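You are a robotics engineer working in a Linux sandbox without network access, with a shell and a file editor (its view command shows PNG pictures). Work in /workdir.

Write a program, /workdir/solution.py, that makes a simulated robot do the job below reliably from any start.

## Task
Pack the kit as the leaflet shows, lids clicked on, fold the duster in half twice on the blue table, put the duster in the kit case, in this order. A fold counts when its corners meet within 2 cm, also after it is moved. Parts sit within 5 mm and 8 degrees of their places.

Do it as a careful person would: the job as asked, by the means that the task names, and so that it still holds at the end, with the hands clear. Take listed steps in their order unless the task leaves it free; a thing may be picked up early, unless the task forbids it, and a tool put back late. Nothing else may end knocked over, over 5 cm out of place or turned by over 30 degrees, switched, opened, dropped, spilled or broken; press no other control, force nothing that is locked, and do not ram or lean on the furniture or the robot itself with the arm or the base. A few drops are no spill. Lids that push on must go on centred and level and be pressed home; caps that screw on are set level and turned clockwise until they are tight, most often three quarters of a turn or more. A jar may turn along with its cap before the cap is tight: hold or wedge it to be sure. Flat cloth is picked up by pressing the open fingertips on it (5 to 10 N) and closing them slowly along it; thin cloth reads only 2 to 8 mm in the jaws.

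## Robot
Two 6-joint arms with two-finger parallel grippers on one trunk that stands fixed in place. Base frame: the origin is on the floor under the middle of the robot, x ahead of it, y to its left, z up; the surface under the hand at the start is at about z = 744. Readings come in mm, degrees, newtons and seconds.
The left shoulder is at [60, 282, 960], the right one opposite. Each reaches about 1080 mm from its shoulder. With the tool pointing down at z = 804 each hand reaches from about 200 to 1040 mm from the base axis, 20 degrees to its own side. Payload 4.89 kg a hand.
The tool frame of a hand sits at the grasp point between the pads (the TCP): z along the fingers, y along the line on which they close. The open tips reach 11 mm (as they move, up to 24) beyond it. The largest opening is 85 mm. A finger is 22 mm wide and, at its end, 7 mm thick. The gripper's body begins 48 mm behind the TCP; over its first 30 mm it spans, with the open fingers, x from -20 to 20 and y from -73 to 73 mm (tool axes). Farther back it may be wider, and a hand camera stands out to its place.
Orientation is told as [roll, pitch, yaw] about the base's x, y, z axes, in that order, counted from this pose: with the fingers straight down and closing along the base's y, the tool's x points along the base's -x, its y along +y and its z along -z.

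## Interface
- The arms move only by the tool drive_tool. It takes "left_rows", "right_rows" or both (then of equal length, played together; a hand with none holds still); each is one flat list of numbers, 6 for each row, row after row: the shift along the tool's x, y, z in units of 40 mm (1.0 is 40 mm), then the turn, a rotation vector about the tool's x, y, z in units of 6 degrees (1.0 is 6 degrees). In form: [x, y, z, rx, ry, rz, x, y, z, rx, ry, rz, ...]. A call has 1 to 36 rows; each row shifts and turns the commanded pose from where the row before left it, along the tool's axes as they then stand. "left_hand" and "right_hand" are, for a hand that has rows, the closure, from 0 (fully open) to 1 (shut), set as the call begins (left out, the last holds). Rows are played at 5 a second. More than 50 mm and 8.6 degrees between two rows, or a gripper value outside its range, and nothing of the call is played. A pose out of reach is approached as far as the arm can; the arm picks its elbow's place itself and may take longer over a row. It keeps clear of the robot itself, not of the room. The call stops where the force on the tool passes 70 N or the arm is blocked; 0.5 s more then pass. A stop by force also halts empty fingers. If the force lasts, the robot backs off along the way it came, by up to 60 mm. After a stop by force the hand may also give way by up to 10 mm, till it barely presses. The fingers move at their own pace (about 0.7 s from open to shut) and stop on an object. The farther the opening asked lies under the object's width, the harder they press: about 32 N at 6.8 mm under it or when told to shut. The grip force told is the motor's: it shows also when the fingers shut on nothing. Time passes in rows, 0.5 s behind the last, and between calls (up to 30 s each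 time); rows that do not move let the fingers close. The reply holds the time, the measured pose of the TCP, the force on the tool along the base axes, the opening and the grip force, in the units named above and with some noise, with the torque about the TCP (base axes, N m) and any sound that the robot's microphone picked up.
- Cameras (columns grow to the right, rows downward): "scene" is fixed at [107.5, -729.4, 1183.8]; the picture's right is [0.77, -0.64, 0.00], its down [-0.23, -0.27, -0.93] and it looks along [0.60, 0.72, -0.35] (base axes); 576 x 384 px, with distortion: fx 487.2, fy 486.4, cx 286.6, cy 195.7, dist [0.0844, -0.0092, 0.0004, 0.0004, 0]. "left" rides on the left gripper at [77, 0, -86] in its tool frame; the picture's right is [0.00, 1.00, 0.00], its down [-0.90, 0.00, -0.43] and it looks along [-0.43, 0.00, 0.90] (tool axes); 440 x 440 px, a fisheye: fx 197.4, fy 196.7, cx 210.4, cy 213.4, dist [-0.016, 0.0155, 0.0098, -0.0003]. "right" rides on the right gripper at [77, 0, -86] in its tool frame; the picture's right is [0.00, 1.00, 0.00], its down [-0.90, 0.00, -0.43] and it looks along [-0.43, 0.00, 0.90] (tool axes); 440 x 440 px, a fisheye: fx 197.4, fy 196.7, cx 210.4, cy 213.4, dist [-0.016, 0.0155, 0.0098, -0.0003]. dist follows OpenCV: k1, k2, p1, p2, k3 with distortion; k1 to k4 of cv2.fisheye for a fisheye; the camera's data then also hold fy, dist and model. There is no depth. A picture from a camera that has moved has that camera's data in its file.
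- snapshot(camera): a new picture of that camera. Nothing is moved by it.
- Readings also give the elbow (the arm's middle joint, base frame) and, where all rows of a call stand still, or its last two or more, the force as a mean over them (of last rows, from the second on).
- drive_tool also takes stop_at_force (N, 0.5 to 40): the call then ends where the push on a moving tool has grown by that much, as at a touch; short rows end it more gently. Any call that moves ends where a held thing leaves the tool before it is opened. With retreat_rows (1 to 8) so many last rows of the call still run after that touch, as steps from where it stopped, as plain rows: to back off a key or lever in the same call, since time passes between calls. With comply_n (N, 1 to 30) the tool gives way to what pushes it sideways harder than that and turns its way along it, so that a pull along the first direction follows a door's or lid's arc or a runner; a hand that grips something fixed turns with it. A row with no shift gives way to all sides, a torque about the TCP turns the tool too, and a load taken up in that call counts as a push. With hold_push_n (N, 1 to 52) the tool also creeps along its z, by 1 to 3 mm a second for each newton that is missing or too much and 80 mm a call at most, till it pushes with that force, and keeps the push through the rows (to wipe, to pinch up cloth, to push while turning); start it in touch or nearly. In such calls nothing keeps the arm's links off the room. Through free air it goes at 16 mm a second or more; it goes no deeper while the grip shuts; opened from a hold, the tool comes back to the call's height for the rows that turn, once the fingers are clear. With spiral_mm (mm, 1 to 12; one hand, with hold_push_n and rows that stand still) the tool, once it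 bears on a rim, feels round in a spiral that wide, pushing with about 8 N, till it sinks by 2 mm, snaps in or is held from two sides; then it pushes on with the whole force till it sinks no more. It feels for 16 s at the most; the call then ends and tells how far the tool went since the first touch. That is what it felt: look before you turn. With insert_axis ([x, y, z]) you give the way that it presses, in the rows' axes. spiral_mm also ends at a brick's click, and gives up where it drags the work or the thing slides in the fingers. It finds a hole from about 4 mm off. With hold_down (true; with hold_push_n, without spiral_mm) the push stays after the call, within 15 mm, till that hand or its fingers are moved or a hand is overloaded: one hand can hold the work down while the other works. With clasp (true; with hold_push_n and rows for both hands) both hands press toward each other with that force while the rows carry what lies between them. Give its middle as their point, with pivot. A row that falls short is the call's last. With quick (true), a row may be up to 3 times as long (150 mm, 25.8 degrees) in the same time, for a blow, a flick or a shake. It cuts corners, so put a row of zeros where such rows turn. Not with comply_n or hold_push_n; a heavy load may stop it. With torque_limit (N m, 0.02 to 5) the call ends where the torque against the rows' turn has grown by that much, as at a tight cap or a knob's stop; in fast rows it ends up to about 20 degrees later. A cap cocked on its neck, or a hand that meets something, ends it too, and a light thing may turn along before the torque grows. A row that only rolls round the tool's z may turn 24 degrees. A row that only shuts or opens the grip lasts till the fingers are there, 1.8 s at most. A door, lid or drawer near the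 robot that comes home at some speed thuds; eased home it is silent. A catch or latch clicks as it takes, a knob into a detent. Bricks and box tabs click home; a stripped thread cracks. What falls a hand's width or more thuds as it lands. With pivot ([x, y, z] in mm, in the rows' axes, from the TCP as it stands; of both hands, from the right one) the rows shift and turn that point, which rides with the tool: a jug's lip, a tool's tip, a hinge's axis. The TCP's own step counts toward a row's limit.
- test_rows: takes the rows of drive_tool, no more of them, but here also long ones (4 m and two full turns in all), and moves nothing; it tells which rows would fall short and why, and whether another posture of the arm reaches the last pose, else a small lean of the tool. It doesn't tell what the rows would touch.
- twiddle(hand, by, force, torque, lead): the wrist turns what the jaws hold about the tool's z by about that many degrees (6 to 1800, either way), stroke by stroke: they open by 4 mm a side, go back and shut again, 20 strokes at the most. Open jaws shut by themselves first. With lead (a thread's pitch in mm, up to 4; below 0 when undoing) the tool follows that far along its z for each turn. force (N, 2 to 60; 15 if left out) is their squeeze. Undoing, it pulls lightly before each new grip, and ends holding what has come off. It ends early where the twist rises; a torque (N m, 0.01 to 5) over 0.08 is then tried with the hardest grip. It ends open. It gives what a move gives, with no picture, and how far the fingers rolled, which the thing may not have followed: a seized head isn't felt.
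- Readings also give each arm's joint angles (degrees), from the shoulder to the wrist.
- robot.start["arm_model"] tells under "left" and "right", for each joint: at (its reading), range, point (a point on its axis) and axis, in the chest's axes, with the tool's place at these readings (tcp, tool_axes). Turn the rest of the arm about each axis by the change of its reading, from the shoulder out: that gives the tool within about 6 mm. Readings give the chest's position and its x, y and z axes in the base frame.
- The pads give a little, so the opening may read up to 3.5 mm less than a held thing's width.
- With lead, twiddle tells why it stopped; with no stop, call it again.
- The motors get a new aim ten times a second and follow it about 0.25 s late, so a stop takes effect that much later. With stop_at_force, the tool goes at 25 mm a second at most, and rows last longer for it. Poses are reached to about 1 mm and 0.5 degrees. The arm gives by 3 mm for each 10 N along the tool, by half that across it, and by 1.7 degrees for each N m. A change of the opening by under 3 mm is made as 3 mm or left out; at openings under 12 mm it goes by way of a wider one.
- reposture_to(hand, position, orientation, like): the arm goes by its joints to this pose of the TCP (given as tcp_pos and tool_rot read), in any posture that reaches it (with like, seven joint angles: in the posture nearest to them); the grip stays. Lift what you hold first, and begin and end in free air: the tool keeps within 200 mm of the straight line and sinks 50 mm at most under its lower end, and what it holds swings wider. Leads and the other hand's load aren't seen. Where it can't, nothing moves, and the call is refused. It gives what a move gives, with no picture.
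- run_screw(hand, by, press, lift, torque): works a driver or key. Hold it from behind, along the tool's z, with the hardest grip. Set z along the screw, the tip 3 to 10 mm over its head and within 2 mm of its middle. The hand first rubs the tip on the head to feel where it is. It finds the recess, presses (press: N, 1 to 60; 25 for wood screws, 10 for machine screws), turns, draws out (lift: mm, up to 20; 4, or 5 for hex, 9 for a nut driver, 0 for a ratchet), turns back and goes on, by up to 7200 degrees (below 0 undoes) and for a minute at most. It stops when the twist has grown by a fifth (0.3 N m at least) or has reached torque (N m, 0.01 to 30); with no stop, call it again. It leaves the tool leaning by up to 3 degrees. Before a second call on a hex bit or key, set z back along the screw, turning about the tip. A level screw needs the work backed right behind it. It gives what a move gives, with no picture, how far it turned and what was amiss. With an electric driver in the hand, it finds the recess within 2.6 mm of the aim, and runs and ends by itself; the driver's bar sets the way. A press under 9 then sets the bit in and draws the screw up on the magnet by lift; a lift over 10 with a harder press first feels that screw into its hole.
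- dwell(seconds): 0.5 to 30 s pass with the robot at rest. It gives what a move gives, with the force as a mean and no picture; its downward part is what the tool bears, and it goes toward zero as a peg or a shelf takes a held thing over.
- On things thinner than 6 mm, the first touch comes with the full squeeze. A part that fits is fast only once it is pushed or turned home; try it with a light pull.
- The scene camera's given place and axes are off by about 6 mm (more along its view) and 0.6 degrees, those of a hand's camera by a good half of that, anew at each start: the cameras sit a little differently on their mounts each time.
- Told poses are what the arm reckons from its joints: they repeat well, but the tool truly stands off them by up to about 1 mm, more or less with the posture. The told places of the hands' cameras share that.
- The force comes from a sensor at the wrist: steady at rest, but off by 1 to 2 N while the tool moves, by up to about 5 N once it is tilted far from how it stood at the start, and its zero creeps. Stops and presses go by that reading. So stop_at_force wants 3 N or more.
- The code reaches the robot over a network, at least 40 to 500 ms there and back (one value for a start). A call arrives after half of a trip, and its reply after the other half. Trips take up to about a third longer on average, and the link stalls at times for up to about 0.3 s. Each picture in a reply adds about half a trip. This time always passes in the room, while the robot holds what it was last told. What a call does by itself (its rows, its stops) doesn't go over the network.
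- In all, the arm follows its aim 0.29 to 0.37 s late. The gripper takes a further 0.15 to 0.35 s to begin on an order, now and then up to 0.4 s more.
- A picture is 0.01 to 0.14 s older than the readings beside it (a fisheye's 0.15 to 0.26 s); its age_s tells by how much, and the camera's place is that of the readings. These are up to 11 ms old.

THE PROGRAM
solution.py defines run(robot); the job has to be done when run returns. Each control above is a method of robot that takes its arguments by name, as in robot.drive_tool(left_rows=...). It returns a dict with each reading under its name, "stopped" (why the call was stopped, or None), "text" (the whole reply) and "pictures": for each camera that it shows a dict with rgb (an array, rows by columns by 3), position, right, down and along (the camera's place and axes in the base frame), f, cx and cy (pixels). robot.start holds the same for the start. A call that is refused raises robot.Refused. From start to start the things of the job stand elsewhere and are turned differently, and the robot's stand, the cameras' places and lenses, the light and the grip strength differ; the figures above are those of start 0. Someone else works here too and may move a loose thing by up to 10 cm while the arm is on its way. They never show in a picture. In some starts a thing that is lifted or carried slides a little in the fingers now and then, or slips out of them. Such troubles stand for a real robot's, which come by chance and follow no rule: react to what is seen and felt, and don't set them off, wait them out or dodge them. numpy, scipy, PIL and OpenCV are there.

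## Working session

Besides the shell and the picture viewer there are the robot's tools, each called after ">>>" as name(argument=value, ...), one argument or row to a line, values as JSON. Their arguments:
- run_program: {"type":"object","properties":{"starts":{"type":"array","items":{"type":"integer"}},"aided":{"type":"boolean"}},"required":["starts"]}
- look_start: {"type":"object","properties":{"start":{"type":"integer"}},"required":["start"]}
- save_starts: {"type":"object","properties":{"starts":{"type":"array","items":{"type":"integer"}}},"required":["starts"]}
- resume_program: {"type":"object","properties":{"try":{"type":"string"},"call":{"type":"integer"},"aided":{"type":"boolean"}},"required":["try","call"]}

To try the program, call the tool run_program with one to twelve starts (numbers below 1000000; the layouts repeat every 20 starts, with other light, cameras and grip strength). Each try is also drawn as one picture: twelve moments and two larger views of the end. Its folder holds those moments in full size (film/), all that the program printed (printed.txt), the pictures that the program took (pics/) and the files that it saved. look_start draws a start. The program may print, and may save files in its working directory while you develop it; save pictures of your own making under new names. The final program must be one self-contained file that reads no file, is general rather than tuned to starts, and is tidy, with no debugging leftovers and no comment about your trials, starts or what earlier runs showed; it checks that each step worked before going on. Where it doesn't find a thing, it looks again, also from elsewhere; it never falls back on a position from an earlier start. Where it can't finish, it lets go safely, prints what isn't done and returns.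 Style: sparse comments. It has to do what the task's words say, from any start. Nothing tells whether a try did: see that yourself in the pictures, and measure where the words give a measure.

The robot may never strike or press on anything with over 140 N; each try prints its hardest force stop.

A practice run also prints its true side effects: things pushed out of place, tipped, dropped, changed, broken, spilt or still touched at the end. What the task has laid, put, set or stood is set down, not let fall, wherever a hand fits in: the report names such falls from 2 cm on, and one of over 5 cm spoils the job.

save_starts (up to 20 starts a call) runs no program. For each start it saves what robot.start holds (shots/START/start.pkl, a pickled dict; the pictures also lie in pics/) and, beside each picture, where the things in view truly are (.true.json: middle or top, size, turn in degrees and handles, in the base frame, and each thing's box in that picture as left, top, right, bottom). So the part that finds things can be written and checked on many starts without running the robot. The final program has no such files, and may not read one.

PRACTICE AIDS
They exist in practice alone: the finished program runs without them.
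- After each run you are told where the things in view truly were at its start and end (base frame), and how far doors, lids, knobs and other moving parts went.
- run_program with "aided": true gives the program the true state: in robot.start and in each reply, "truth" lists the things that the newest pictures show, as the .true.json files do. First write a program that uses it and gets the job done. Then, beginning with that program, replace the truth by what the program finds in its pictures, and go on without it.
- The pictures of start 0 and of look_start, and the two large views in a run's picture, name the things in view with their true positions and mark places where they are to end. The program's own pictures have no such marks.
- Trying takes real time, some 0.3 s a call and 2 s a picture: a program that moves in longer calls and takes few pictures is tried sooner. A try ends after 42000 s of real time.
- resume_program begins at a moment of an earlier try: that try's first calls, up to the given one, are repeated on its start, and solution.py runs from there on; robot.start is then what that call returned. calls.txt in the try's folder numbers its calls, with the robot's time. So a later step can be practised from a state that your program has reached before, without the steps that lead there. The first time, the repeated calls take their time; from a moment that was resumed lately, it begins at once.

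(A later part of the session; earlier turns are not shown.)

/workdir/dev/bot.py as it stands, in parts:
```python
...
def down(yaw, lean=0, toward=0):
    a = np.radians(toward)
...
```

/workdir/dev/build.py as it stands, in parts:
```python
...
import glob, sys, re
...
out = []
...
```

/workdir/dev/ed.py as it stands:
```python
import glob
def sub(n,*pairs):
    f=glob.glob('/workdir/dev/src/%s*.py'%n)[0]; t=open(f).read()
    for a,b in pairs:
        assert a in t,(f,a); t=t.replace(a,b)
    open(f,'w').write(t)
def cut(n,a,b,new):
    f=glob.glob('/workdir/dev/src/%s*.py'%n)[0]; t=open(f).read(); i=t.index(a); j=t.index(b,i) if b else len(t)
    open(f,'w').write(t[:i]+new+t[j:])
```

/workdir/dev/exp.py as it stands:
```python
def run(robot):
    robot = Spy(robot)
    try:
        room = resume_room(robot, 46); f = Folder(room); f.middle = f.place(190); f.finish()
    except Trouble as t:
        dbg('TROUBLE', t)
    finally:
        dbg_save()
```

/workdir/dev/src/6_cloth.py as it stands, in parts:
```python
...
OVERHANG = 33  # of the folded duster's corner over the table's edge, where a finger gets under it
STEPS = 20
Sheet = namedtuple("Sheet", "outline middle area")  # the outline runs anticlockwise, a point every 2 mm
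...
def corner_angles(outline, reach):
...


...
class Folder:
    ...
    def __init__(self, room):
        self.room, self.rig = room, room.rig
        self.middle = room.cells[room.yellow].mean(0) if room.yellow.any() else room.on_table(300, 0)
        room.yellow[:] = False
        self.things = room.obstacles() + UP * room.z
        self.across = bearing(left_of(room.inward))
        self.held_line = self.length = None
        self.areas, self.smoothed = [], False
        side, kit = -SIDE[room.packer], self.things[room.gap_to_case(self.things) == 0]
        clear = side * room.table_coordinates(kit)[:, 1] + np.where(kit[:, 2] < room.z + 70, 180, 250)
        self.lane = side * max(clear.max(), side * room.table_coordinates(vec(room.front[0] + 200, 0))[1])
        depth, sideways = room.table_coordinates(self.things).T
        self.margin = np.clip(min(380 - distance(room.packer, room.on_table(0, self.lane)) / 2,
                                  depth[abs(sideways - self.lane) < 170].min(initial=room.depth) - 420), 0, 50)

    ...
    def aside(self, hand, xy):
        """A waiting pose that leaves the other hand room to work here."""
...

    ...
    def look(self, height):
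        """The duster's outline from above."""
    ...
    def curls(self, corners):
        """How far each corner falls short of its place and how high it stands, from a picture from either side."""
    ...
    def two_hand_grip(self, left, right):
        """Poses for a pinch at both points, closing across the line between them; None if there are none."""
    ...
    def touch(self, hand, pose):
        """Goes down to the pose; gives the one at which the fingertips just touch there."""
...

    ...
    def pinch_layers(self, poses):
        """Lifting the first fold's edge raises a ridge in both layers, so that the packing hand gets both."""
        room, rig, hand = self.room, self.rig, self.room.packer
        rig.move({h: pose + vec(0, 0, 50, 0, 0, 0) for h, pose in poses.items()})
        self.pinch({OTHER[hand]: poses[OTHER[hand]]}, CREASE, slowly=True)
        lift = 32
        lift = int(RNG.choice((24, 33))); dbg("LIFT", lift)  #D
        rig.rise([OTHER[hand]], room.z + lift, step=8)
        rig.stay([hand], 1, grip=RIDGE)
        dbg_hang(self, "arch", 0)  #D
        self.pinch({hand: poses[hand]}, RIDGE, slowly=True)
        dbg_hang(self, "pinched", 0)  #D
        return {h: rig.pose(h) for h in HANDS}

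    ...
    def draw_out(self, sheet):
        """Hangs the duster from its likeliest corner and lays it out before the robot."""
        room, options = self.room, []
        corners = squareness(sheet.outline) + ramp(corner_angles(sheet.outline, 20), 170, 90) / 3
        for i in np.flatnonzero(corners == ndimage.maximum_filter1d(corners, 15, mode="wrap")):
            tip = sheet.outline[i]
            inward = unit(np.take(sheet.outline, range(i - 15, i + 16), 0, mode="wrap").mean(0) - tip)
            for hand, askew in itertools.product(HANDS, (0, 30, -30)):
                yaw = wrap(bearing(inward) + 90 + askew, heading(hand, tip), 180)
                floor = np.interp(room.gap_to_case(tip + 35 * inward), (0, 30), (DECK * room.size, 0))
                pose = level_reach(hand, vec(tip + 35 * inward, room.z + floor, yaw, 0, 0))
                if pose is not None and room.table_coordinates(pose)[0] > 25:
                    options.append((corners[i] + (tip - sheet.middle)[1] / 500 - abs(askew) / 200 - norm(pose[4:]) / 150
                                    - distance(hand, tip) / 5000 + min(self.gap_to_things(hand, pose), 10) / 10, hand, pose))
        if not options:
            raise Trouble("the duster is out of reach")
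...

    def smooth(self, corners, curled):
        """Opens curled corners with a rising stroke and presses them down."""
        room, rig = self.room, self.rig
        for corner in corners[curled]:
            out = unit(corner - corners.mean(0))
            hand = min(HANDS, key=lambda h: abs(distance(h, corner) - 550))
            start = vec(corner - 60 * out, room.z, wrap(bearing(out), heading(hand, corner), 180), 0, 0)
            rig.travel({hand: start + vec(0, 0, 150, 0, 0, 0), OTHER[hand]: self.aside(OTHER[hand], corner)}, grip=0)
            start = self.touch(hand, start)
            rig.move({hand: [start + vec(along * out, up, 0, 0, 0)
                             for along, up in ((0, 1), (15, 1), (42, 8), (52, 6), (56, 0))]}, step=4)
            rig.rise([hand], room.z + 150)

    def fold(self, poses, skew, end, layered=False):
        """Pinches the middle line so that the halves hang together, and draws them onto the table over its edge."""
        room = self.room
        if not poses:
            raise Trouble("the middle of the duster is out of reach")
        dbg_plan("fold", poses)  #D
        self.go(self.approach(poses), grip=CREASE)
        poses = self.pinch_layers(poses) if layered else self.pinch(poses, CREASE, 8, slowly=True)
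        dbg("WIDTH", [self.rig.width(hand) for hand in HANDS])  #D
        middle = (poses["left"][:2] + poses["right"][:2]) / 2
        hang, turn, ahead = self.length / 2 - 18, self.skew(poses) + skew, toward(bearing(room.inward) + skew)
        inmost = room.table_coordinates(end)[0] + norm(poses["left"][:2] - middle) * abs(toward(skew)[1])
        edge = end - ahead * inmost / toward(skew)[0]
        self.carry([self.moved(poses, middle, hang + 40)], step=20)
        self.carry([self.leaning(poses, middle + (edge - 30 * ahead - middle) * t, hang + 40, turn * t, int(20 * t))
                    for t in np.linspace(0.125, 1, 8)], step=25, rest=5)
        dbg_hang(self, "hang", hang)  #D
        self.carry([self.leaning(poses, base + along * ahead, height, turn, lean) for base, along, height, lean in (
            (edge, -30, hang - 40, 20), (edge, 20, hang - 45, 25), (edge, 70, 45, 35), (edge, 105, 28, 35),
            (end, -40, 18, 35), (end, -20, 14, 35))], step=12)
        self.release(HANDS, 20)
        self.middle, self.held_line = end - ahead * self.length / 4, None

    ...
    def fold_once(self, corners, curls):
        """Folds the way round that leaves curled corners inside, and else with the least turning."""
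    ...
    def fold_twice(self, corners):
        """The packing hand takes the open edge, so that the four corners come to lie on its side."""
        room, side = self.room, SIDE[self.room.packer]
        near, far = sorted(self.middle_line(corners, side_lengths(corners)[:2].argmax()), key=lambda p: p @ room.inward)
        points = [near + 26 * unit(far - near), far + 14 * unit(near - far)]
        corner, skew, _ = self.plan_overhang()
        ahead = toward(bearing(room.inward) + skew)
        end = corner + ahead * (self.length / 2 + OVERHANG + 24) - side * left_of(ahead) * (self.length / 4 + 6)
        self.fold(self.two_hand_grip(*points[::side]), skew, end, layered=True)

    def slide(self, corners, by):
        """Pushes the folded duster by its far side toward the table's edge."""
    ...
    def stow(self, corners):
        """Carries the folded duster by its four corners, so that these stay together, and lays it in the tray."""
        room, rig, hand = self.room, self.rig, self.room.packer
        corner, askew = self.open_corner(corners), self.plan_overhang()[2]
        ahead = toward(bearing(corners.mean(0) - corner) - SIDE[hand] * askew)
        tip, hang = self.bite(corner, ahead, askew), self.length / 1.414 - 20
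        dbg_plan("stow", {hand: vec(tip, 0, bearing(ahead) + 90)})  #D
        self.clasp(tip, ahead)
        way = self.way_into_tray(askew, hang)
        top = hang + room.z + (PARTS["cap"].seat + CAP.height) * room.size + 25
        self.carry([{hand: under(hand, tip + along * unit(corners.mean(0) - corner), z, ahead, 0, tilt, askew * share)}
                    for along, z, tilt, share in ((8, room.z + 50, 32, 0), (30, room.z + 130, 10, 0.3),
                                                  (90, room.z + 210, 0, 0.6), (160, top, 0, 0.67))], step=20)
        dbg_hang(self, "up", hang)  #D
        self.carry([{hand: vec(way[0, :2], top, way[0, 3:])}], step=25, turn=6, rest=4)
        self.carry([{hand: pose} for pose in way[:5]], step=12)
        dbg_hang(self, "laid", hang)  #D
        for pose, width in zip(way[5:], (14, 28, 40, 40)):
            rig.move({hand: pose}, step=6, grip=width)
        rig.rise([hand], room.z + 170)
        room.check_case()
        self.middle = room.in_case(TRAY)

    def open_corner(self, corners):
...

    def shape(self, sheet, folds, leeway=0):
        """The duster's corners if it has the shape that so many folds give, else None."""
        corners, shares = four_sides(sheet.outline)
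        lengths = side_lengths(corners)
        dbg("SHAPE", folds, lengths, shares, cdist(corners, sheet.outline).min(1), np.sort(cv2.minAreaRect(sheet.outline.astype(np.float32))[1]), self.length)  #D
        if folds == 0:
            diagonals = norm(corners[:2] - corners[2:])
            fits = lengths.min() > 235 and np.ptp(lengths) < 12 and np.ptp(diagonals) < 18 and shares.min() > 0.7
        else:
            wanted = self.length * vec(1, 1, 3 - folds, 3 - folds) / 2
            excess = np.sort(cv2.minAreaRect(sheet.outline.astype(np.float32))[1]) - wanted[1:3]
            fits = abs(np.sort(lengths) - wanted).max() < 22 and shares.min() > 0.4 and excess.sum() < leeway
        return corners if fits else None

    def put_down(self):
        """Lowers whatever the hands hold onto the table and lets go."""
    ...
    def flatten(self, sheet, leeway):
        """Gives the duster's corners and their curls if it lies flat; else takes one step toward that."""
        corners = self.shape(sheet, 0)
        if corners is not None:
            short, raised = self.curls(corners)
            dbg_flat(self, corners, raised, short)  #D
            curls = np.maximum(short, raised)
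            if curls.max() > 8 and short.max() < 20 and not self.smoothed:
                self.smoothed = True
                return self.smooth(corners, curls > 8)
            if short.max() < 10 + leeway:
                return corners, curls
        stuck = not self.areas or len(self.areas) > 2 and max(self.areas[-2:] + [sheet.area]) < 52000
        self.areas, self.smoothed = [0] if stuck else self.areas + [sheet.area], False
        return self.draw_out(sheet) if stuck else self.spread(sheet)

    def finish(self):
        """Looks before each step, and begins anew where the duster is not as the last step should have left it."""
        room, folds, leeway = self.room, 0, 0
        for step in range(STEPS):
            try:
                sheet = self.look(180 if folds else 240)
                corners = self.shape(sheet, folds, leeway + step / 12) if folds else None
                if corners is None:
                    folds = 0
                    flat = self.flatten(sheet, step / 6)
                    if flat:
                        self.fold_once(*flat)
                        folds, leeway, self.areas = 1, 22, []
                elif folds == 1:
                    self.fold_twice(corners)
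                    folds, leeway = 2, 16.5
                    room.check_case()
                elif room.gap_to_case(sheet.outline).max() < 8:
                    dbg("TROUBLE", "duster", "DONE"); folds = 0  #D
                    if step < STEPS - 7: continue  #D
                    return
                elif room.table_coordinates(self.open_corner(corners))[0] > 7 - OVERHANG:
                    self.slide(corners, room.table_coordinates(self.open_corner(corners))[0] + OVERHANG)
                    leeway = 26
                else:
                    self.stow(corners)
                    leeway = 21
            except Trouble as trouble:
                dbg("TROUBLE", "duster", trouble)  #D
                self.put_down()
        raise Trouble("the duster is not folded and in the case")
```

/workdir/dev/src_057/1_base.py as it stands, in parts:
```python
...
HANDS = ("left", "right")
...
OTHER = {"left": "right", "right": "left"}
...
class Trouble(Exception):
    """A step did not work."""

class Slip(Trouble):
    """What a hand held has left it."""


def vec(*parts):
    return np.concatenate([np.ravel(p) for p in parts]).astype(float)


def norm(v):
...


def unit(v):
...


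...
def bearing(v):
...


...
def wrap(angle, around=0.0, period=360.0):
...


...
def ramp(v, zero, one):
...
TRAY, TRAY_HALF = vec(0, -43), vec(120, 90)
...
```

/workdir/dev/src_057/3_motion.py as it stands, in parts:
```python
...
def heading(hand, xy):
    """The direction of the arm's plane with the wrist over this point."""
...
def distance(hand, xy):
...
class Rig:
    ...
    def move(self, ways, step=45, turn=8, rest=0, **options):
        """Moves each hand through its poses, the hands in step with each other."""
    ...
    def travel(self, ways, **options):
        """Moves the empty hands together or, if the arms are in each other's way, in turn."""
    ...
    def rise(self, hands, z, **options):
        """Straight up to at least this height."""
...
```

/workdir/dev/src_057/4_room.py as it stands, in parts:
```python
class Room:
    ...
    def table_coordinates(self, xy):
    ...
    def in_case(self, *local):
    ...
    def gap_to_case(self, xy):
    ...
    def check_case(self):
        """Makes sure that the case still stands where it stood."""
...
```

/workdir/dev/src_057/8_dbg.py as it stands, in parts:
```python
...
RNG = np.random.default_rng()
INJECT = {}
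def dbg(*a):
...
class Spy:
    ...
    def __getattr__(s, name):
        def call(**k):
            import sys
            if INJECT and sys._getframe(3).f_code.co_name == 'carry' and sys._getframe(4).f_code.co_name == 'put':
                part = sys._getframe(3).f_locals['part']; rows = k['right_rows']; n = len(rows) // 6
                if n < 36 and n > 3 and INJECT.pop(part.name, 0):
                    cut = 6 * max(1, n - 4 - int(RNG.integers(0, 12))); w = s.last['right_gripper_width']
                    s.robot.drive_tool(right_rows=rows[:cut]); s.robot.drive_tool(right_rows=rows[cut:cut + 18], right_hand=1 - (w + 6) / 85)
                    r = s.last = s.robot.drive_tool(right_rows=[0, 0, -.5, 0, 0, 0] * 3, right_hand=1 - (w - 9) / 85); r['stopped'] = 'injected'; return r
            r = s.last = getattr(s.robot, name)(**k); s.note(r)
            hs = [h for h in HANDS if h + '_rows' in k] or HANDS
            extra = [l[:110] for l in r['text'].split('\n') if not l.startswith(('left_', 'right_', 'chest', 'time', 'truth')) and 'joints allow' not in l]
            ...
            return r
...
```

```bash
cd /workdir && cat dev/src/2_vision.py; for k in 105 107 112 113; do grep -B14 "TROUBLE duster the fingers missed" runs/062_start$k/log.txt | grep -E "_han[d]?=1.00" | sed 's/  */ /g' | cut -c1-220; done
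```

```text
def pixels(image, uv, blend=cv2.INTER_LINEAR):
    flat = np.resize(uv.astype(np.float32), (uv.size // 2048 + 1, 1024, 2))
    out = cv2.remap(image, flat, None, blend)
    return out.reshape(-1, *image.shape[2:])[:uv.size // 2].reshape(uv.shape[:-1] + image.shape[2:])


class Camera:
    """What is learnt about a hand's camera: the error of its mount and the table's tint in it."""

    def __init__(self):
        self.error = np.zeros(6)
        self.tint = None

    def learn_tint(self, views):
        chroma = np.vstack([v.chroma[20:230:3, 60:360:3].reshape(-1, 2) for v in views])
        blue = chroma[(chroma[:, 0] < -0.1) & (chroma[:, 1] < 0.12)]
        if len(blue) < 300:
            raise Trouble("the blue table is not in view")
        self.tint = np.median(blue, 0)
        for v in views:
            v.colours = None


class View:
    """A fisheye picture, with the pose of the tool and the boxes on it that block the sight."""

    def __init__(self, picture, camera, tool, boxes):
        self.rgb = np.asarray(picture["rgb"], np.float32)
        self.grey = self.rgb.mean(2)
        self.blue = 120 * (self.rgb[..., 2] - self.rgb[..., 0]) / (self.grey + 6)
        self.camera, self.tool, self.boxes = camera, tool, boxes
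        u, _, vt = np.linalg.svd(np.array([picture[k] for k in ("right", "down", "along")], float).T)
        self.told = vec(picture["position"]), u @ vt
        self.focal, self.centre = vec(picture["f"], picture["fy"]), vec(picture["cx"], picture["cy"])
        self.lens = vec(vec(picture["dist"])[::-1], 1)
        self.log = np.log(cv2.GaussianBlur(self.rgb, (0, 0), 0.7) + 6)
        r, g, b = self.log.transpose(2, 0, 1)
        self.chroma, self.light = np.dstack([r - b, g - (r + b) / 2]), g
        self.colours = None

    @property
    def eye(self):
        return self.told[0] + self.told[1] @ self.camera.error[:3]

    def project(self, points):
        q = (points - self.eye) @ self.told[1] @ spin(self.camera.error[3:])
        off = norm(q[..., :2]) + 1e-9
        angle = np.minimum(np.arctan2(off, q[..., 2]), 1.5)
        return q[..., :2] * (angle * np.polyval(self.lens, angle ** 2) / off)[..., None] * self.focal + self.centre

    def sees(self, points):
        seen = norm(self.project(points) - self.centre) < 207
        eye = (self.eye - self.tool[0]) @ self.tool[1]
        ray = (points - self.eye) @ self.tool[1] + 1e-9
        for low, high in self.boxes:
            a, b = (low - eye) / ray, (high - eye) / ray
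            seen &= np.minimum(a, b).max(-1) > np.minimum(np.maximum(a, b).min(-1), 1)
        return seen

    def colour(self, name, points):
        """How much the points look like the named colour, from 0 to 1."""
        if self.colours is None:
            warm, green = (self.chroma - self.camera.tint).transpose(2, 0, 1)
            table = ramp(abs(warm), 0.2, 0.09) * ramp(abs(green), 0.14, 0.07)
            light = self.light - np.median(self.light[table >= min(0.9, table.max())])
            grey = ramp(warm, 0.09, 0.2) * ramp(warm, 0.7, 0.5) * ramp(green, 0.2, 0.12)
            brown = ramp(warm, 0.38, 0.58) * ramp(green, 0.27, 0.18)
            white = grey * ramp(light, -0.35, 0.15)
            teal = ramp(green, 0.07, 0.16) * ramp(warm, 0.4, 0.2)
            self.colours = {
                "table": table * ramp(light, -1.2, -0.8), "grey": grey, "white": white,
                "black": grey * ramp(light, 0.55, -0.2), "brown": brown * ramp(light, 1.2, -0.2),
                "wood": brown * ramp(light, -1.2, -0.05), "bottle": np.maximum(teal, 0.6 * white),
                "yellow": ramp(warm, 0.45, 0.85) * ramp(green, 0.05, 0.18)}
        return pixels(self.colours[name].astype(np.float32), self.project(points))

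    def edges(self, points, tangents, kind, reach):
        """The strongest edge across an outline at each point: its pixel, normal and weight."""
        uv = self.project(points)
        along = unit(self.project(points + tangents / 2) - uv)
        normal = left_of(along)
        steps = np.arange(-reach - 1.25, reach + 1.3, 0.25)
        line = uv[:, None] + normal[:, None] * steps[:, None]
        image = {"hole": self.grey, "pad": self.grey, "case": self.blue, "part": self.rgb}[kind]
        profile = sum(pixels(image, line + k * along[:, None], cv2.INTER_CUBIC) for k in (-1, 0, 1))
        slope = ndimage.gaussian_filter1d(profile, 2.4, axis=1, order=1, mode="nearest") * 4 / 3
        slope = norm(slope) / 1.7 if kind == "part" else slope
        best = slope[:, 5:-5].argmax(1) + 5
        a, b, c = (slope[np.arange(len(uv)), best + k] for k in (-1, 0, 1))
        shift = steps[best] + np.clip((a - c) / np.minimum(a - 2 * b + c, -1e-9), -1, 1) / 8
        return uv + normal * shift[:, None], normal, ramp(b, 1, 6) * (b >= np.maximum(a, c))


Outline = namedtuple("Outline", "view points tangents kind")


def silhouette(cloud, eye, count):
    """The shadow that an eye's rays cast of a cloud on the plane z = 0: its points and normals."""
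    flat = eye[:2] + (cloud[:, :2] - eye[:2]) * eye[2] / (eye[2] - cloud[:, 2:])
    hull = flat[cv2.convexHull(flat.astype(np.float32), returnPoints=False).ravel()]
    centre, rays = (hull.min(0) + hull.max(0)) / 2, toward(np.arange(count) * 360 / count)
    normal = left_of(unit(hull - np.roll(hull, -1, 0)))
    nearness = rays @ normal.T / (((hull - centre) * normal).sum(1) + 1e-9)
    return at_height(centre + rays / nearness.max(1)[:, None], 0), at_height(normal[nearness.argmax(1)], 0)


def trace(view, shape, foot, yaw, size, tilt=0):
    points, normals = silhouette(shape.cloud(size, yaw, tilt), view.eye - foot, 48)
    return Outline(view, foot + points, np.cross(UP, normals), shape.kind)


def fit(model, guess, spread, reaches=(4, 2.5, 1.5)):
    """Moves model(x), a list of outlines, onto the pictures' edges. Gives x and the share that fits."""
    guess, spread = vec(guess), vec(spread)
    x = guess.copy()
    for reach in reaches:
        outlines = model(x)
        seen = vec(*[o.view.sees(o.points) | (o.kind == "pad") for o in outlines])
        found = [o.view.edges(o.points, o.tangents, o.kind, reach) for o in outlines]
        edge, normal, weight = (np.concatenate(column) for column in zip(*found))

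        def gaps(at):
            return ((np.vstack([o.view.project(o.points) for o in model(at)]) - edge) * normal).sum(1)

        start = gaps(x)
        slopes = np.stack([(gaps(x + d) - start) * 100 for d in np.eye(len(x)) / 100], 1)
        step, prior = 0 * x, 0.3 / spread ** 2
        for tolerance in reach / vec(1.5, 2, 3, 4, 5, 5):
            w = seen * weight / (1 + ((start + slopes @ step) / tolerance) ** 2) ** 2
            step = np.linalg.solve(slopes.T * w @ slopes + np.diag(prior), prior * (guess - x) - slopes.T * w @ start)
        x = x + step
    return x, (seen * weight * (abs(gaps(x)) < 0.8)).sum() / max(seen.sum(), 0.3 * len(seen))


def fit_solid(view, shape, foot, yaw, size, tilt):
    """Place and yaw of a solid, and the share of its outline that fits."""
    x, share = fit(lambda x: [trace(view, shape, vec(x[:2], foot[2]), x[2], x[3] / 100, tilt)],
                   vec(foot[:2], yaw, size * 100), (10, 10, 10, 0.5))
    return x[:3], share


def pad_outline(view):
    """The silhouette of the open fingers' pads."""
    points, tangents = [], []
    for side in (-1, 1):
        corners = np.array([[9.55, 49.1, 8.3], [9.55, 42.1, 8.3], [-9.55, 42.1, 8.3], [-9.55, 42.1, -24]]) * (1, side, 1)
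        for a, b in zip(corners, corners[1:]):
            points += [a + (b - a) * t for t in np.linspace(0.25, 0.75, 12)]
            tangents += [unit(b - a) * side] * 12
    tcp, axes = view.tool
    return Outline(view, tcp + np.array(points) @ axes.T, np.array(tangents) @ axes.T, "pad")


def find_pads(views):
    """Shifts the camera on its mount until the fingers are where its pictures have them."""
    view, points, tangents, _ = pad_outline(views[0])
    grey = np.mean([v.grey for v in views], 0)
    normal = left_of(unit(view.project(points + tangents) - view.project(points)))
    shifts = grid((-10, -12, -15), (10, 12, 15), 1.25).reshape(-1, 3)
    uv = view.project(points - (shifts @ view.told[1].T)[:, None])
    contrast = np.clip(pixels(grey, uv + 1.5 * normal) - pixels(grey, uv - 1.5 * normal), -25, 25)
    view.camera.error[:3] += shifts[contrast.mean(1).argmax()]


def mosaic(views, colour, points):
    """A colour's strength at the points in each view, NaN where the view does not see them."""
    return np.array([np.where(v.sees(points), v.colour(colour, points), np.nan) for v in views])


def mean_seen(values, axis=0, unseen=0.0):
    count = np.isfinite(values).sum(axis)
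    return np.where(count > 0, np.nansum(values, axis) / np.maximum(count, 1), unseen)


def search_case(views, middle, z, sizes):
    """The grey rectangle with table all round it: place, yaw (but for quarter turns) and size."""
    step = 5
    points = at_height(grid(middle - 750, middle + 750, step), z)
    image = mean_seen(mosaic(views, "grey", points) - mosaic(views, "table", points)).astype(np.float32)
    best = (-np.inf,)
    for yaw in range(0, 180, 3):
        places = (points[..., :2] - middle) @ spin(0, 0, yaw)[:2, :2].T
        turned = pixels(image, (places[..., ::-1] + 750) / step)
        for size in sizes:
            boxes = [2 * np.round(CASE.half[::-1] * size / step - 0.5).astype(int) + 1 + k for k in (-6, 0, 6)]
            inner, edge, outer = (cv2.boxFilter(turned, -1, tuple(map(int, b)), normalize=False) for b in boxes)
            score = (2 * edge - inner - outer) / (boxes[2].prod() - boxes[0].prod())
            best = max(best, (score.max(), *(middle + places.reshape(-1, 2)[score.argmax()]), yaw, size))
    if best[0] < 0.4:
        raise Trouble("the case is not in view")
    return vec(best[1:])


Spot = namedtuple("Spot", "xy yaw tilt floor")  # floor: height over the table of what it rests on


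def likeness(views, colour, cloud, feet, on_table):
    """How well a solid at each of the feet explains the views: its colour inside, another one around it."""
    scores, weights = [], []
    for v in views:
        eye = v.eye - feet.mean(0)
        points, normals = silhouette(cloud, eye, 24)
        rim, ring = (feet[:, None] + points + k * normals * (1.5 + norm(eye) / 130) for k in (-1, 1))
        inside = mosaic([v], colour, np.hstack([rim, feet[:, None] + (points[::2] + points.mean(0)) / 2]))[0]
        if on_table:
            around = 0.7 * mosaic([v], colour, ring)[0] + 0.3 * (1 - v.colour("table", ring))
            scores.append(mean_seen(inside, 1) - mean_seen(around, 1))
        else:
            step = abs(pixels(v.log, v.project(rim)) - pixels(v.log, v.project(ring))).max(-1)
            scores.append(np.sqrt(mean_seen(inside, 1)) * mean_seen(np.where(v.sees(ring), np.tanh(4 * step), np.nan), 1))
        weights.append((np.isfinite(inside).mean(1) > 0.8) / norm(eye) ** 4)
    return (np.array(scores) * weights).sum(0) / (np.sum(weights, 0) + 1e-20)


def best_match(views, part, places, z, size, tilt=0, floor=0.0):
    """The part's likeliest spot among the places, and how likely it is."""
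    views = sorted(views, key=lambda v: norm(v.eye[:2] - places[0]))[:4]
    yaws = range(0, 360, 15) if tilt else [0] if part.shape.round else range(0, 180, 10)
    scores = np.array([likeness(views, part.colour, part.shape.cloud(size, yaw, tilt), at_height(places, z + floor),
                                floor == 0) for yaw in yaws])
    turn, place = np.unravel_index(scores.argmax(), scores.shape)
    return Spot(places[place], yaws[turn], tilt, floor), scores.max()


def matches(views, part, places, z, size, tilt=0, floor=0.0):
    """The best match in each patch of places that have the part's colour, the best one first."""
    height = part.shape.cloud(size, 0, tilt)[:, 2].max()
    column = at_height(places, z + floor)[:, None] + UP * height * vec(0.1, 0.4, 0.7)[:, None]
    likely = places[mean_seen(mosaic(views, part.colour, column)).mean(1) > 0.25]
    patch = np.unique(likely // 80, axis=0, return_inverse=True)[1].ravel()
    found = [best_match(views, part, likely[patch == n], z, size, tilt, floor) for n in set(patch)]
    return sorted(found, key=lambda f: -f[1])


def search_parts(views, parts, places, z, size):
    """Finds the upright parts among the places, no two at the same one."""
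    sites, best = [], {}
    for row, part in enumerate(parts):
        for spot, score in matches(views, part, places, z, size):
            site = next((i for i, s in enumerate(sites) if norm(s - spot.xy) < 30), len(sites))
            if site == len(sites):
                sites.append(spot.xy)
            best.setdefault((row, site), (spot, score))
    gain = np.zeros((len(parts), len(sites)))
    for key, (_, score) in best.items():
        gain[key] = score * (score > 0.35)
    return {parts[r].name: best[r, s] for r, s in zip(*linear_sum_assignment(-gain ** 2)) if gain[r, s]}
 1193.0 hold_push=7.57 left_hand=1.00 right_han=1.00 l [770.8, 37.9, 763.6] [0.2, -10.7, -60.8] F[0.6, -0.8, 7.5] w10.0 r [826.0, -62.0, 761.0] [-0.2, -10.5, 118.7] F[-0.6, -1.7, 7.6] w0.0
 1576.2 hold_push=7.64 left_hand=1.00 right_han=1.00 l [680.9, 192.7, 759.5] [0.1, -1.8, -59.5] F[-1.8, 0.0, 7.8] w0.0 r [781.9, 20.1, 760.1] [0.0, -1.7, 120.0] F[0.0, 0.0, 8.0] w2.8
 763.9 hold_push=6.61 right_han=1.00 r [646.2, -343.2, 761.4] [0.0, -0.1, 58.2] F[-0.4, -0.8, 6.5] w0.0
 599.2 hold_push=7.38 left_hand=1.00 right_han=1.00 l [590.8, 446.7, 759.3] [-0.1, -4.5, -106.0] F[-0.4, -0.2, 4.8] w0.0 r [543.6, 280.7, 760.5] [0.2, -4.8, 74.1] F[-0.2, -1.1, 7.6] w1.5
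 1273.6 hold_push=7.03 left_hand=1.00 right_han=1.00 l [703.0, 368.6, 760.3] [0.2, -3.5, -117.2] F[-1.1, 0.9, 6.4] w0.0 r [620.0, 205.9, 760.2] [-0.3, -3.8, 63.0] F[2.2, -0.2, 6.7] w2.3
 1868.6 hold_push=6.62 left_hand=1.00 l [762.2, 245.4, 770.8] [0.3, 0.1, -34.3] F[-0.5, 2.1, 6.5] w0.0
```

```bash
cd /workdir/dev && python3 tops.py 62 105 109 111 -s 0.4 -c 10
```

```text
(no output)
```

View /tmp/m.png

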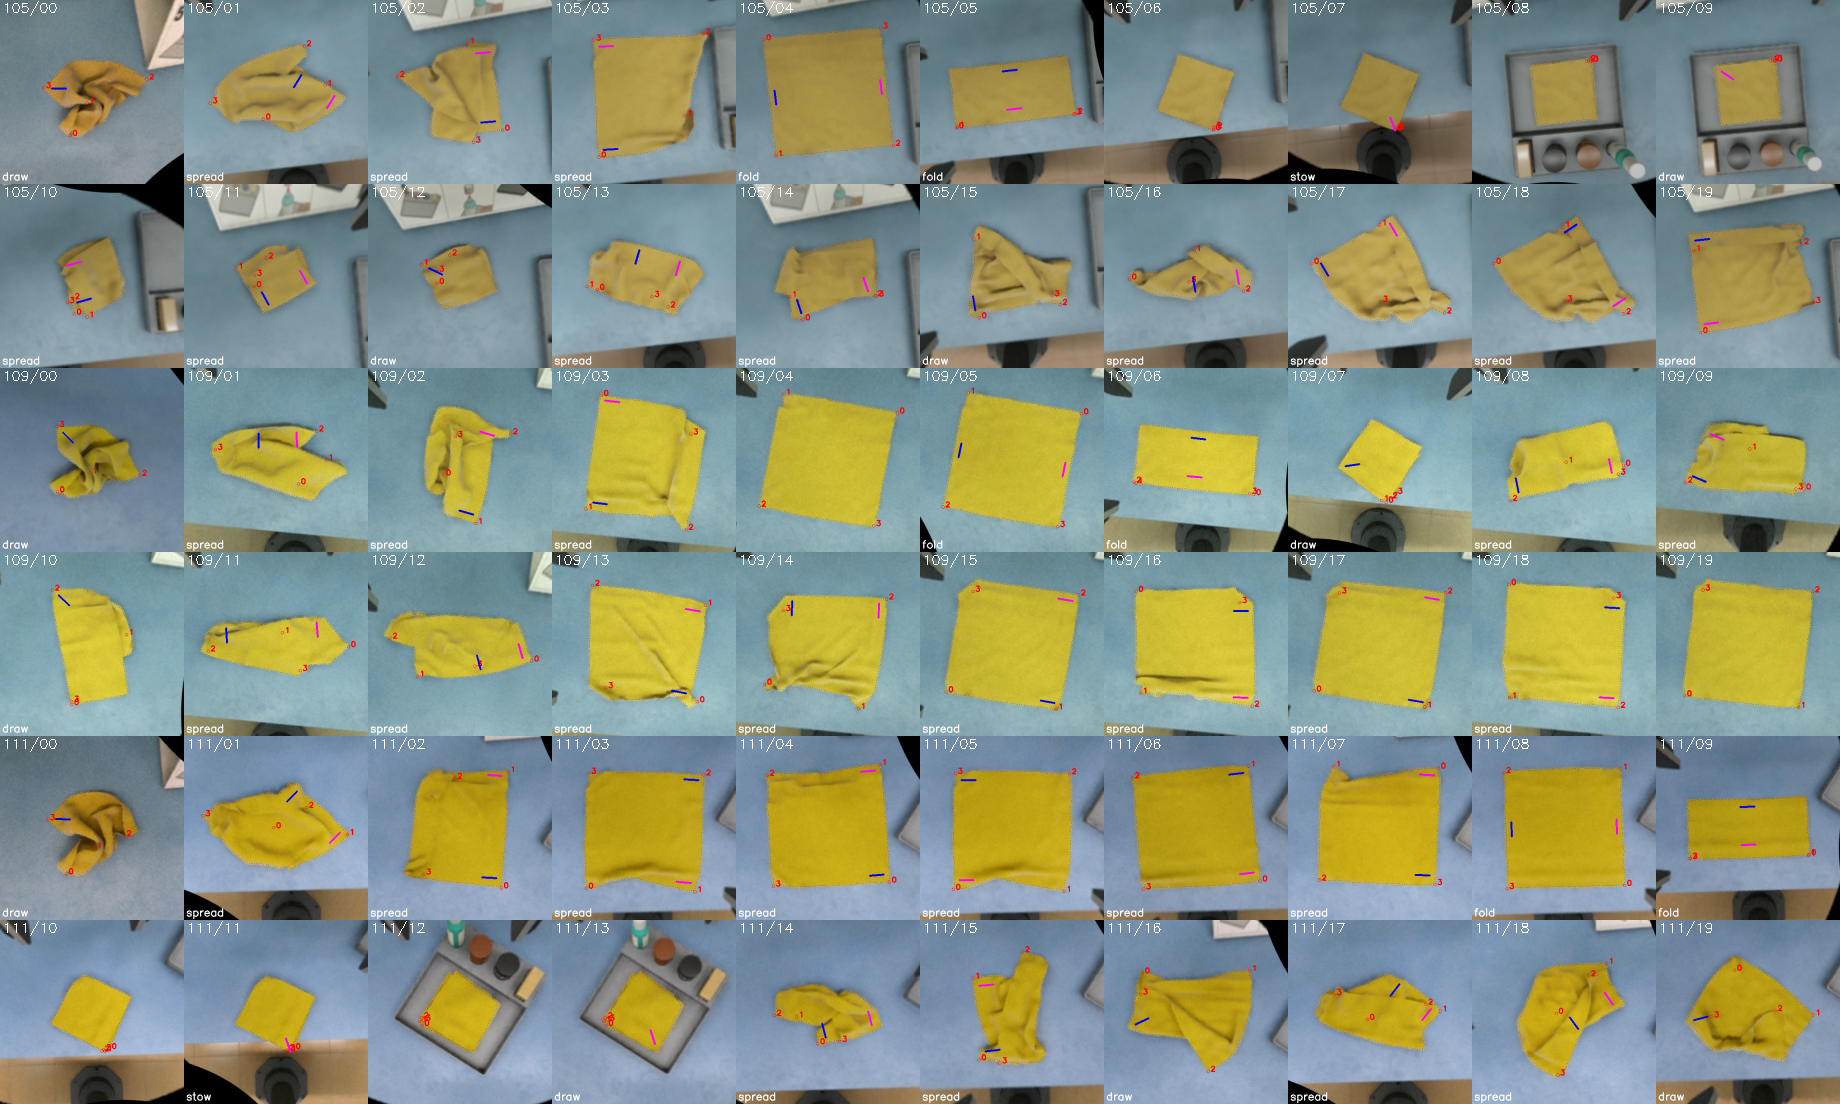

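```bash
cd /workdir/dev && python3 - <<'E'
from ed import *
sub('6',('''        lift = 32
        lift = int(RNG.choice((24, 33))); dbg("LIFT", lift)  #D
        rig.rise([OTHER[hand]], room.z + lift, step=8)
''','''        dbg("LIFT", 37)  #D
        rig.rise([OTHER[hand]], room.z + 37, step=8)
'''),
('self.held_line = self.length = None','self.held_line = self.length = self.loose_end = None'),
('''ramp(corner_angles(sheet.outline, 20), 170, 90) / 3
''','''ramp(corner_angles(sheet.outline, 20), 170, 90) / 3
        if self.loose_end is not None:
            corners += norm(sheet.outline - self.loose_end) < 70
        self.loose_end = None
'''),
('''        self.fold(self.two_hand_grip(*points[::side]), skew, end, layered=True)
''','''        self.fold(self.two_hand_grip(*points[::side]), skew, end, layered=True)
        self.loose_end = corner + ahead * (OVERHANG + 24)
'''),
('''        self.middle = room.in_case(TRAY)
''','''        self.middle, self.loose_end = room.in_case(TRAY), way[4, :2]
'''),
('''            fits = abs(np.sort(lengths) - wanted).max() < 22 and shares.min() > 0.4 and excess.sum() < leeway
''','''            errors = np.sort(lengths) - wanted
            fits = abs(errors).max() < 22 and shares.min() > 0.6 and max(excess.sum(), np.ptp(errors) + 3.5) < leeway
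'''),
('''            if curls.max() > 8 and short.max() < 20 and not self.smoothed:
                self.smoothed = True
                return self.smooth(corners, curls > 8)
''','''            tucked_under = (short > 20) & (raised < 12)
            if curls.max() > 8 and not tucked_under.any() and not self.smoothed:
                self.smoothed = True
                return self.smooth(corners[curls > 8], np.clip(short[curls > 8], 13, 40))
'''))
cut('6','    def smooth(self','    def fold(self','''    def smooth(self, corners, flaps):
        """Opens curled corners with a rising stroke and presses them down."""
        room, rig = self.room, self.rig
        for corner, flap in zip(corners, flaps):
            inward = unit(self.middle - corner)
            hand = min(HANDS, key=lambda h: abs(distance(h, corner) - 550))
            start = vec(corner + (2 * flap + 34) * inward, room.z, wrap(bearing(inward), heading(hand, corner), 180), 0, 0)
            rig.travel({hand: start + vec(0, 0, 150, 0, 0, 0), OTHER[hand]: self.aside(OTHER[hand], corner)}, grip=0)
            start = self.touch(hand, start)
            rig.move({hand: [vec(corner + inside * inward, start[2] + up, start[3:]) for inside, up in (
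                (2 * flap + 34, 1), (flap + 32, 1), (flap + 5, 8), (0.6 * flap, 6), (0.3 * flap, 0))]}, step=4)
            rig.rise([hand], room.z + 150)

''')
cut('6','    def finish(self',None,'''    def finish(self):
        """Looks before each step, and begins anew where the duster is not as the last step should have left it."""
        room, folds, leeway, upset = self.room, 0, 0, False
        for step in range(STEPS):
            try:
                if upset:
                    self.put_down()
                sheet, upset = self.look(180 if folds else 240), False
                corners = self.shape(sheet, folds, leeway + step / 15) if folds else None
                if folds == 2 and not INJECT.setdefault("again", 0): dbg("TROUBLE", "duster", "GOOD" if corners is not None else "BAD"); corners, INJECT["again"] = None, 1  #D
                if corners is None:
                    folds = 0
                    flat = self.flatten(sheet, step / 6)
                    if flat:
                        self.fold_once(*flat)
                        folds, leeway, self.areas = 1, 22, []
                elif folds == 1:
                    self.fold_twice(corners)
                    folds, leeway = 2, 16.5
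                    room.check_case()
                elif room.gap_to_case(sheet.outline).max() < 8:
                    return
                elif room.table_coordinates(self.open_corner(corners))[0] > 7 - OVERHANG:
                    self.slide(corners, room.table_coordinates(self.open_corner(corners))[0] + OVERHANG)
                    leeway = 26
                else:
                    self.stow(corners)
                    leeway = 19
            except FAULTS:
                import traceback; dbg("TROUBLE", "duster", traceback.format_exc().strip().split("\\n")[-1].split("Trouble: ")[-1]); dbg("  " + traceback.format_exc().replace("\\n", " "))  #D
                upset = True
        raise Trouble("the duster is not folded and in the case")
''')
sub('6',('STEPS = 20','STEPS = 24'))
sub('1',('''class Slip(Trouble):
    """What a hand held has left it."""
''','''class Slip(Trouble):
    """What a hand held has left it."""


FAULTS = (Trouble, ValueError, np.linalg.LinAlgError)  # the last two: a fit or a search had nothing to work on
'''))
sub('5',('except Trouble as trouble:','except FAULTS as trouble:'))
sub('9',('except Trouble as trouble:','except FAULTS as trouble:'))
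sub('8',("if INJECT and sys._getframe(3)","if 0 and sys._getframe(3)"))
E
cd .. && python3 dev/build.py exp && python3 dev/dry.py 46 85 7 8 9 7 8 9 10 11 && grep -E "^(PLAN|LIFT|TROUBLE)" /tmp/dry_start85/log.txt | cut -c1-60 | head -12; python3 dev/dry.py 46 101 5 6 7 8; grep -E "^(FLAT|PLAN|TROUB)" /tmp/dry_start101/log.txt | cut -c1-80 | head -5; python3 dev/build.py
```

```text
1717 lines
926
TROUBLE duster GOOD
TROUBLE the duster is not folded and in the case
    2312.2 r [687.8,
PLAN fold [687.16 135.64 732.22 -82.17   0.    -0.  ] [ 723.
PLAN fold [ 704.35    1.09  732.22 -173.58  -17.41   -1.96] 
LIFT 37
TROUBLE duster GOOD
PLAN draw [575.04  61.36 732.22  21.6    0.     0.  ] 
PLAN spread [679.58 131.61 732.22 -83.77   0.    -0.  ] [ 70
PLAN spread [568.56  58.49 732.22 -22.28  10.09  -4.14] [667
PLAN draw [535.98  78.15 732.22  21.83   0.     0.  ] 
PLAN draw [ 824.07 -273.82  755.9   -45.47    0.      0.  ] 
PLAN draw [ 824.07 -273.82  755.9   -45.47    0.      0.  ] 
PLAN draw [ 824.07 -273.82  755.9   -45.47    0.      0.  ] 
PLAN draw [ 824.07 -273.82  755.9   -45.47    0.      0.  ] 
650
TROUBLE the duster is not folded and in the case
    1770.9 r [358.9,
FLAT [2. 2. 2. 2.] [ 7. 10.  5.  3.] z [13.  8.  1.  1.] off [10. 19.  3.  1.]
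FLAT [2. 2. 2. 1.] [ 3. 10.  4.  3.] z [10.  8.  1.  1.] off [ 5. 20.  3.  1.]
PLAN fold [503.4  165.29 742.17 -92.57  -0.    -0.  ] [ 491.49 -100.09  742.17  
FLAT [2. 2. 2. 2.] [12.  4.  3.  3.] z [8. 1. 1. 9.] off [18.  2.  1.  4.]
PLAN draw [382.56 171.18 742.17  42.06   0.     0.  ] 
1749 lines
```

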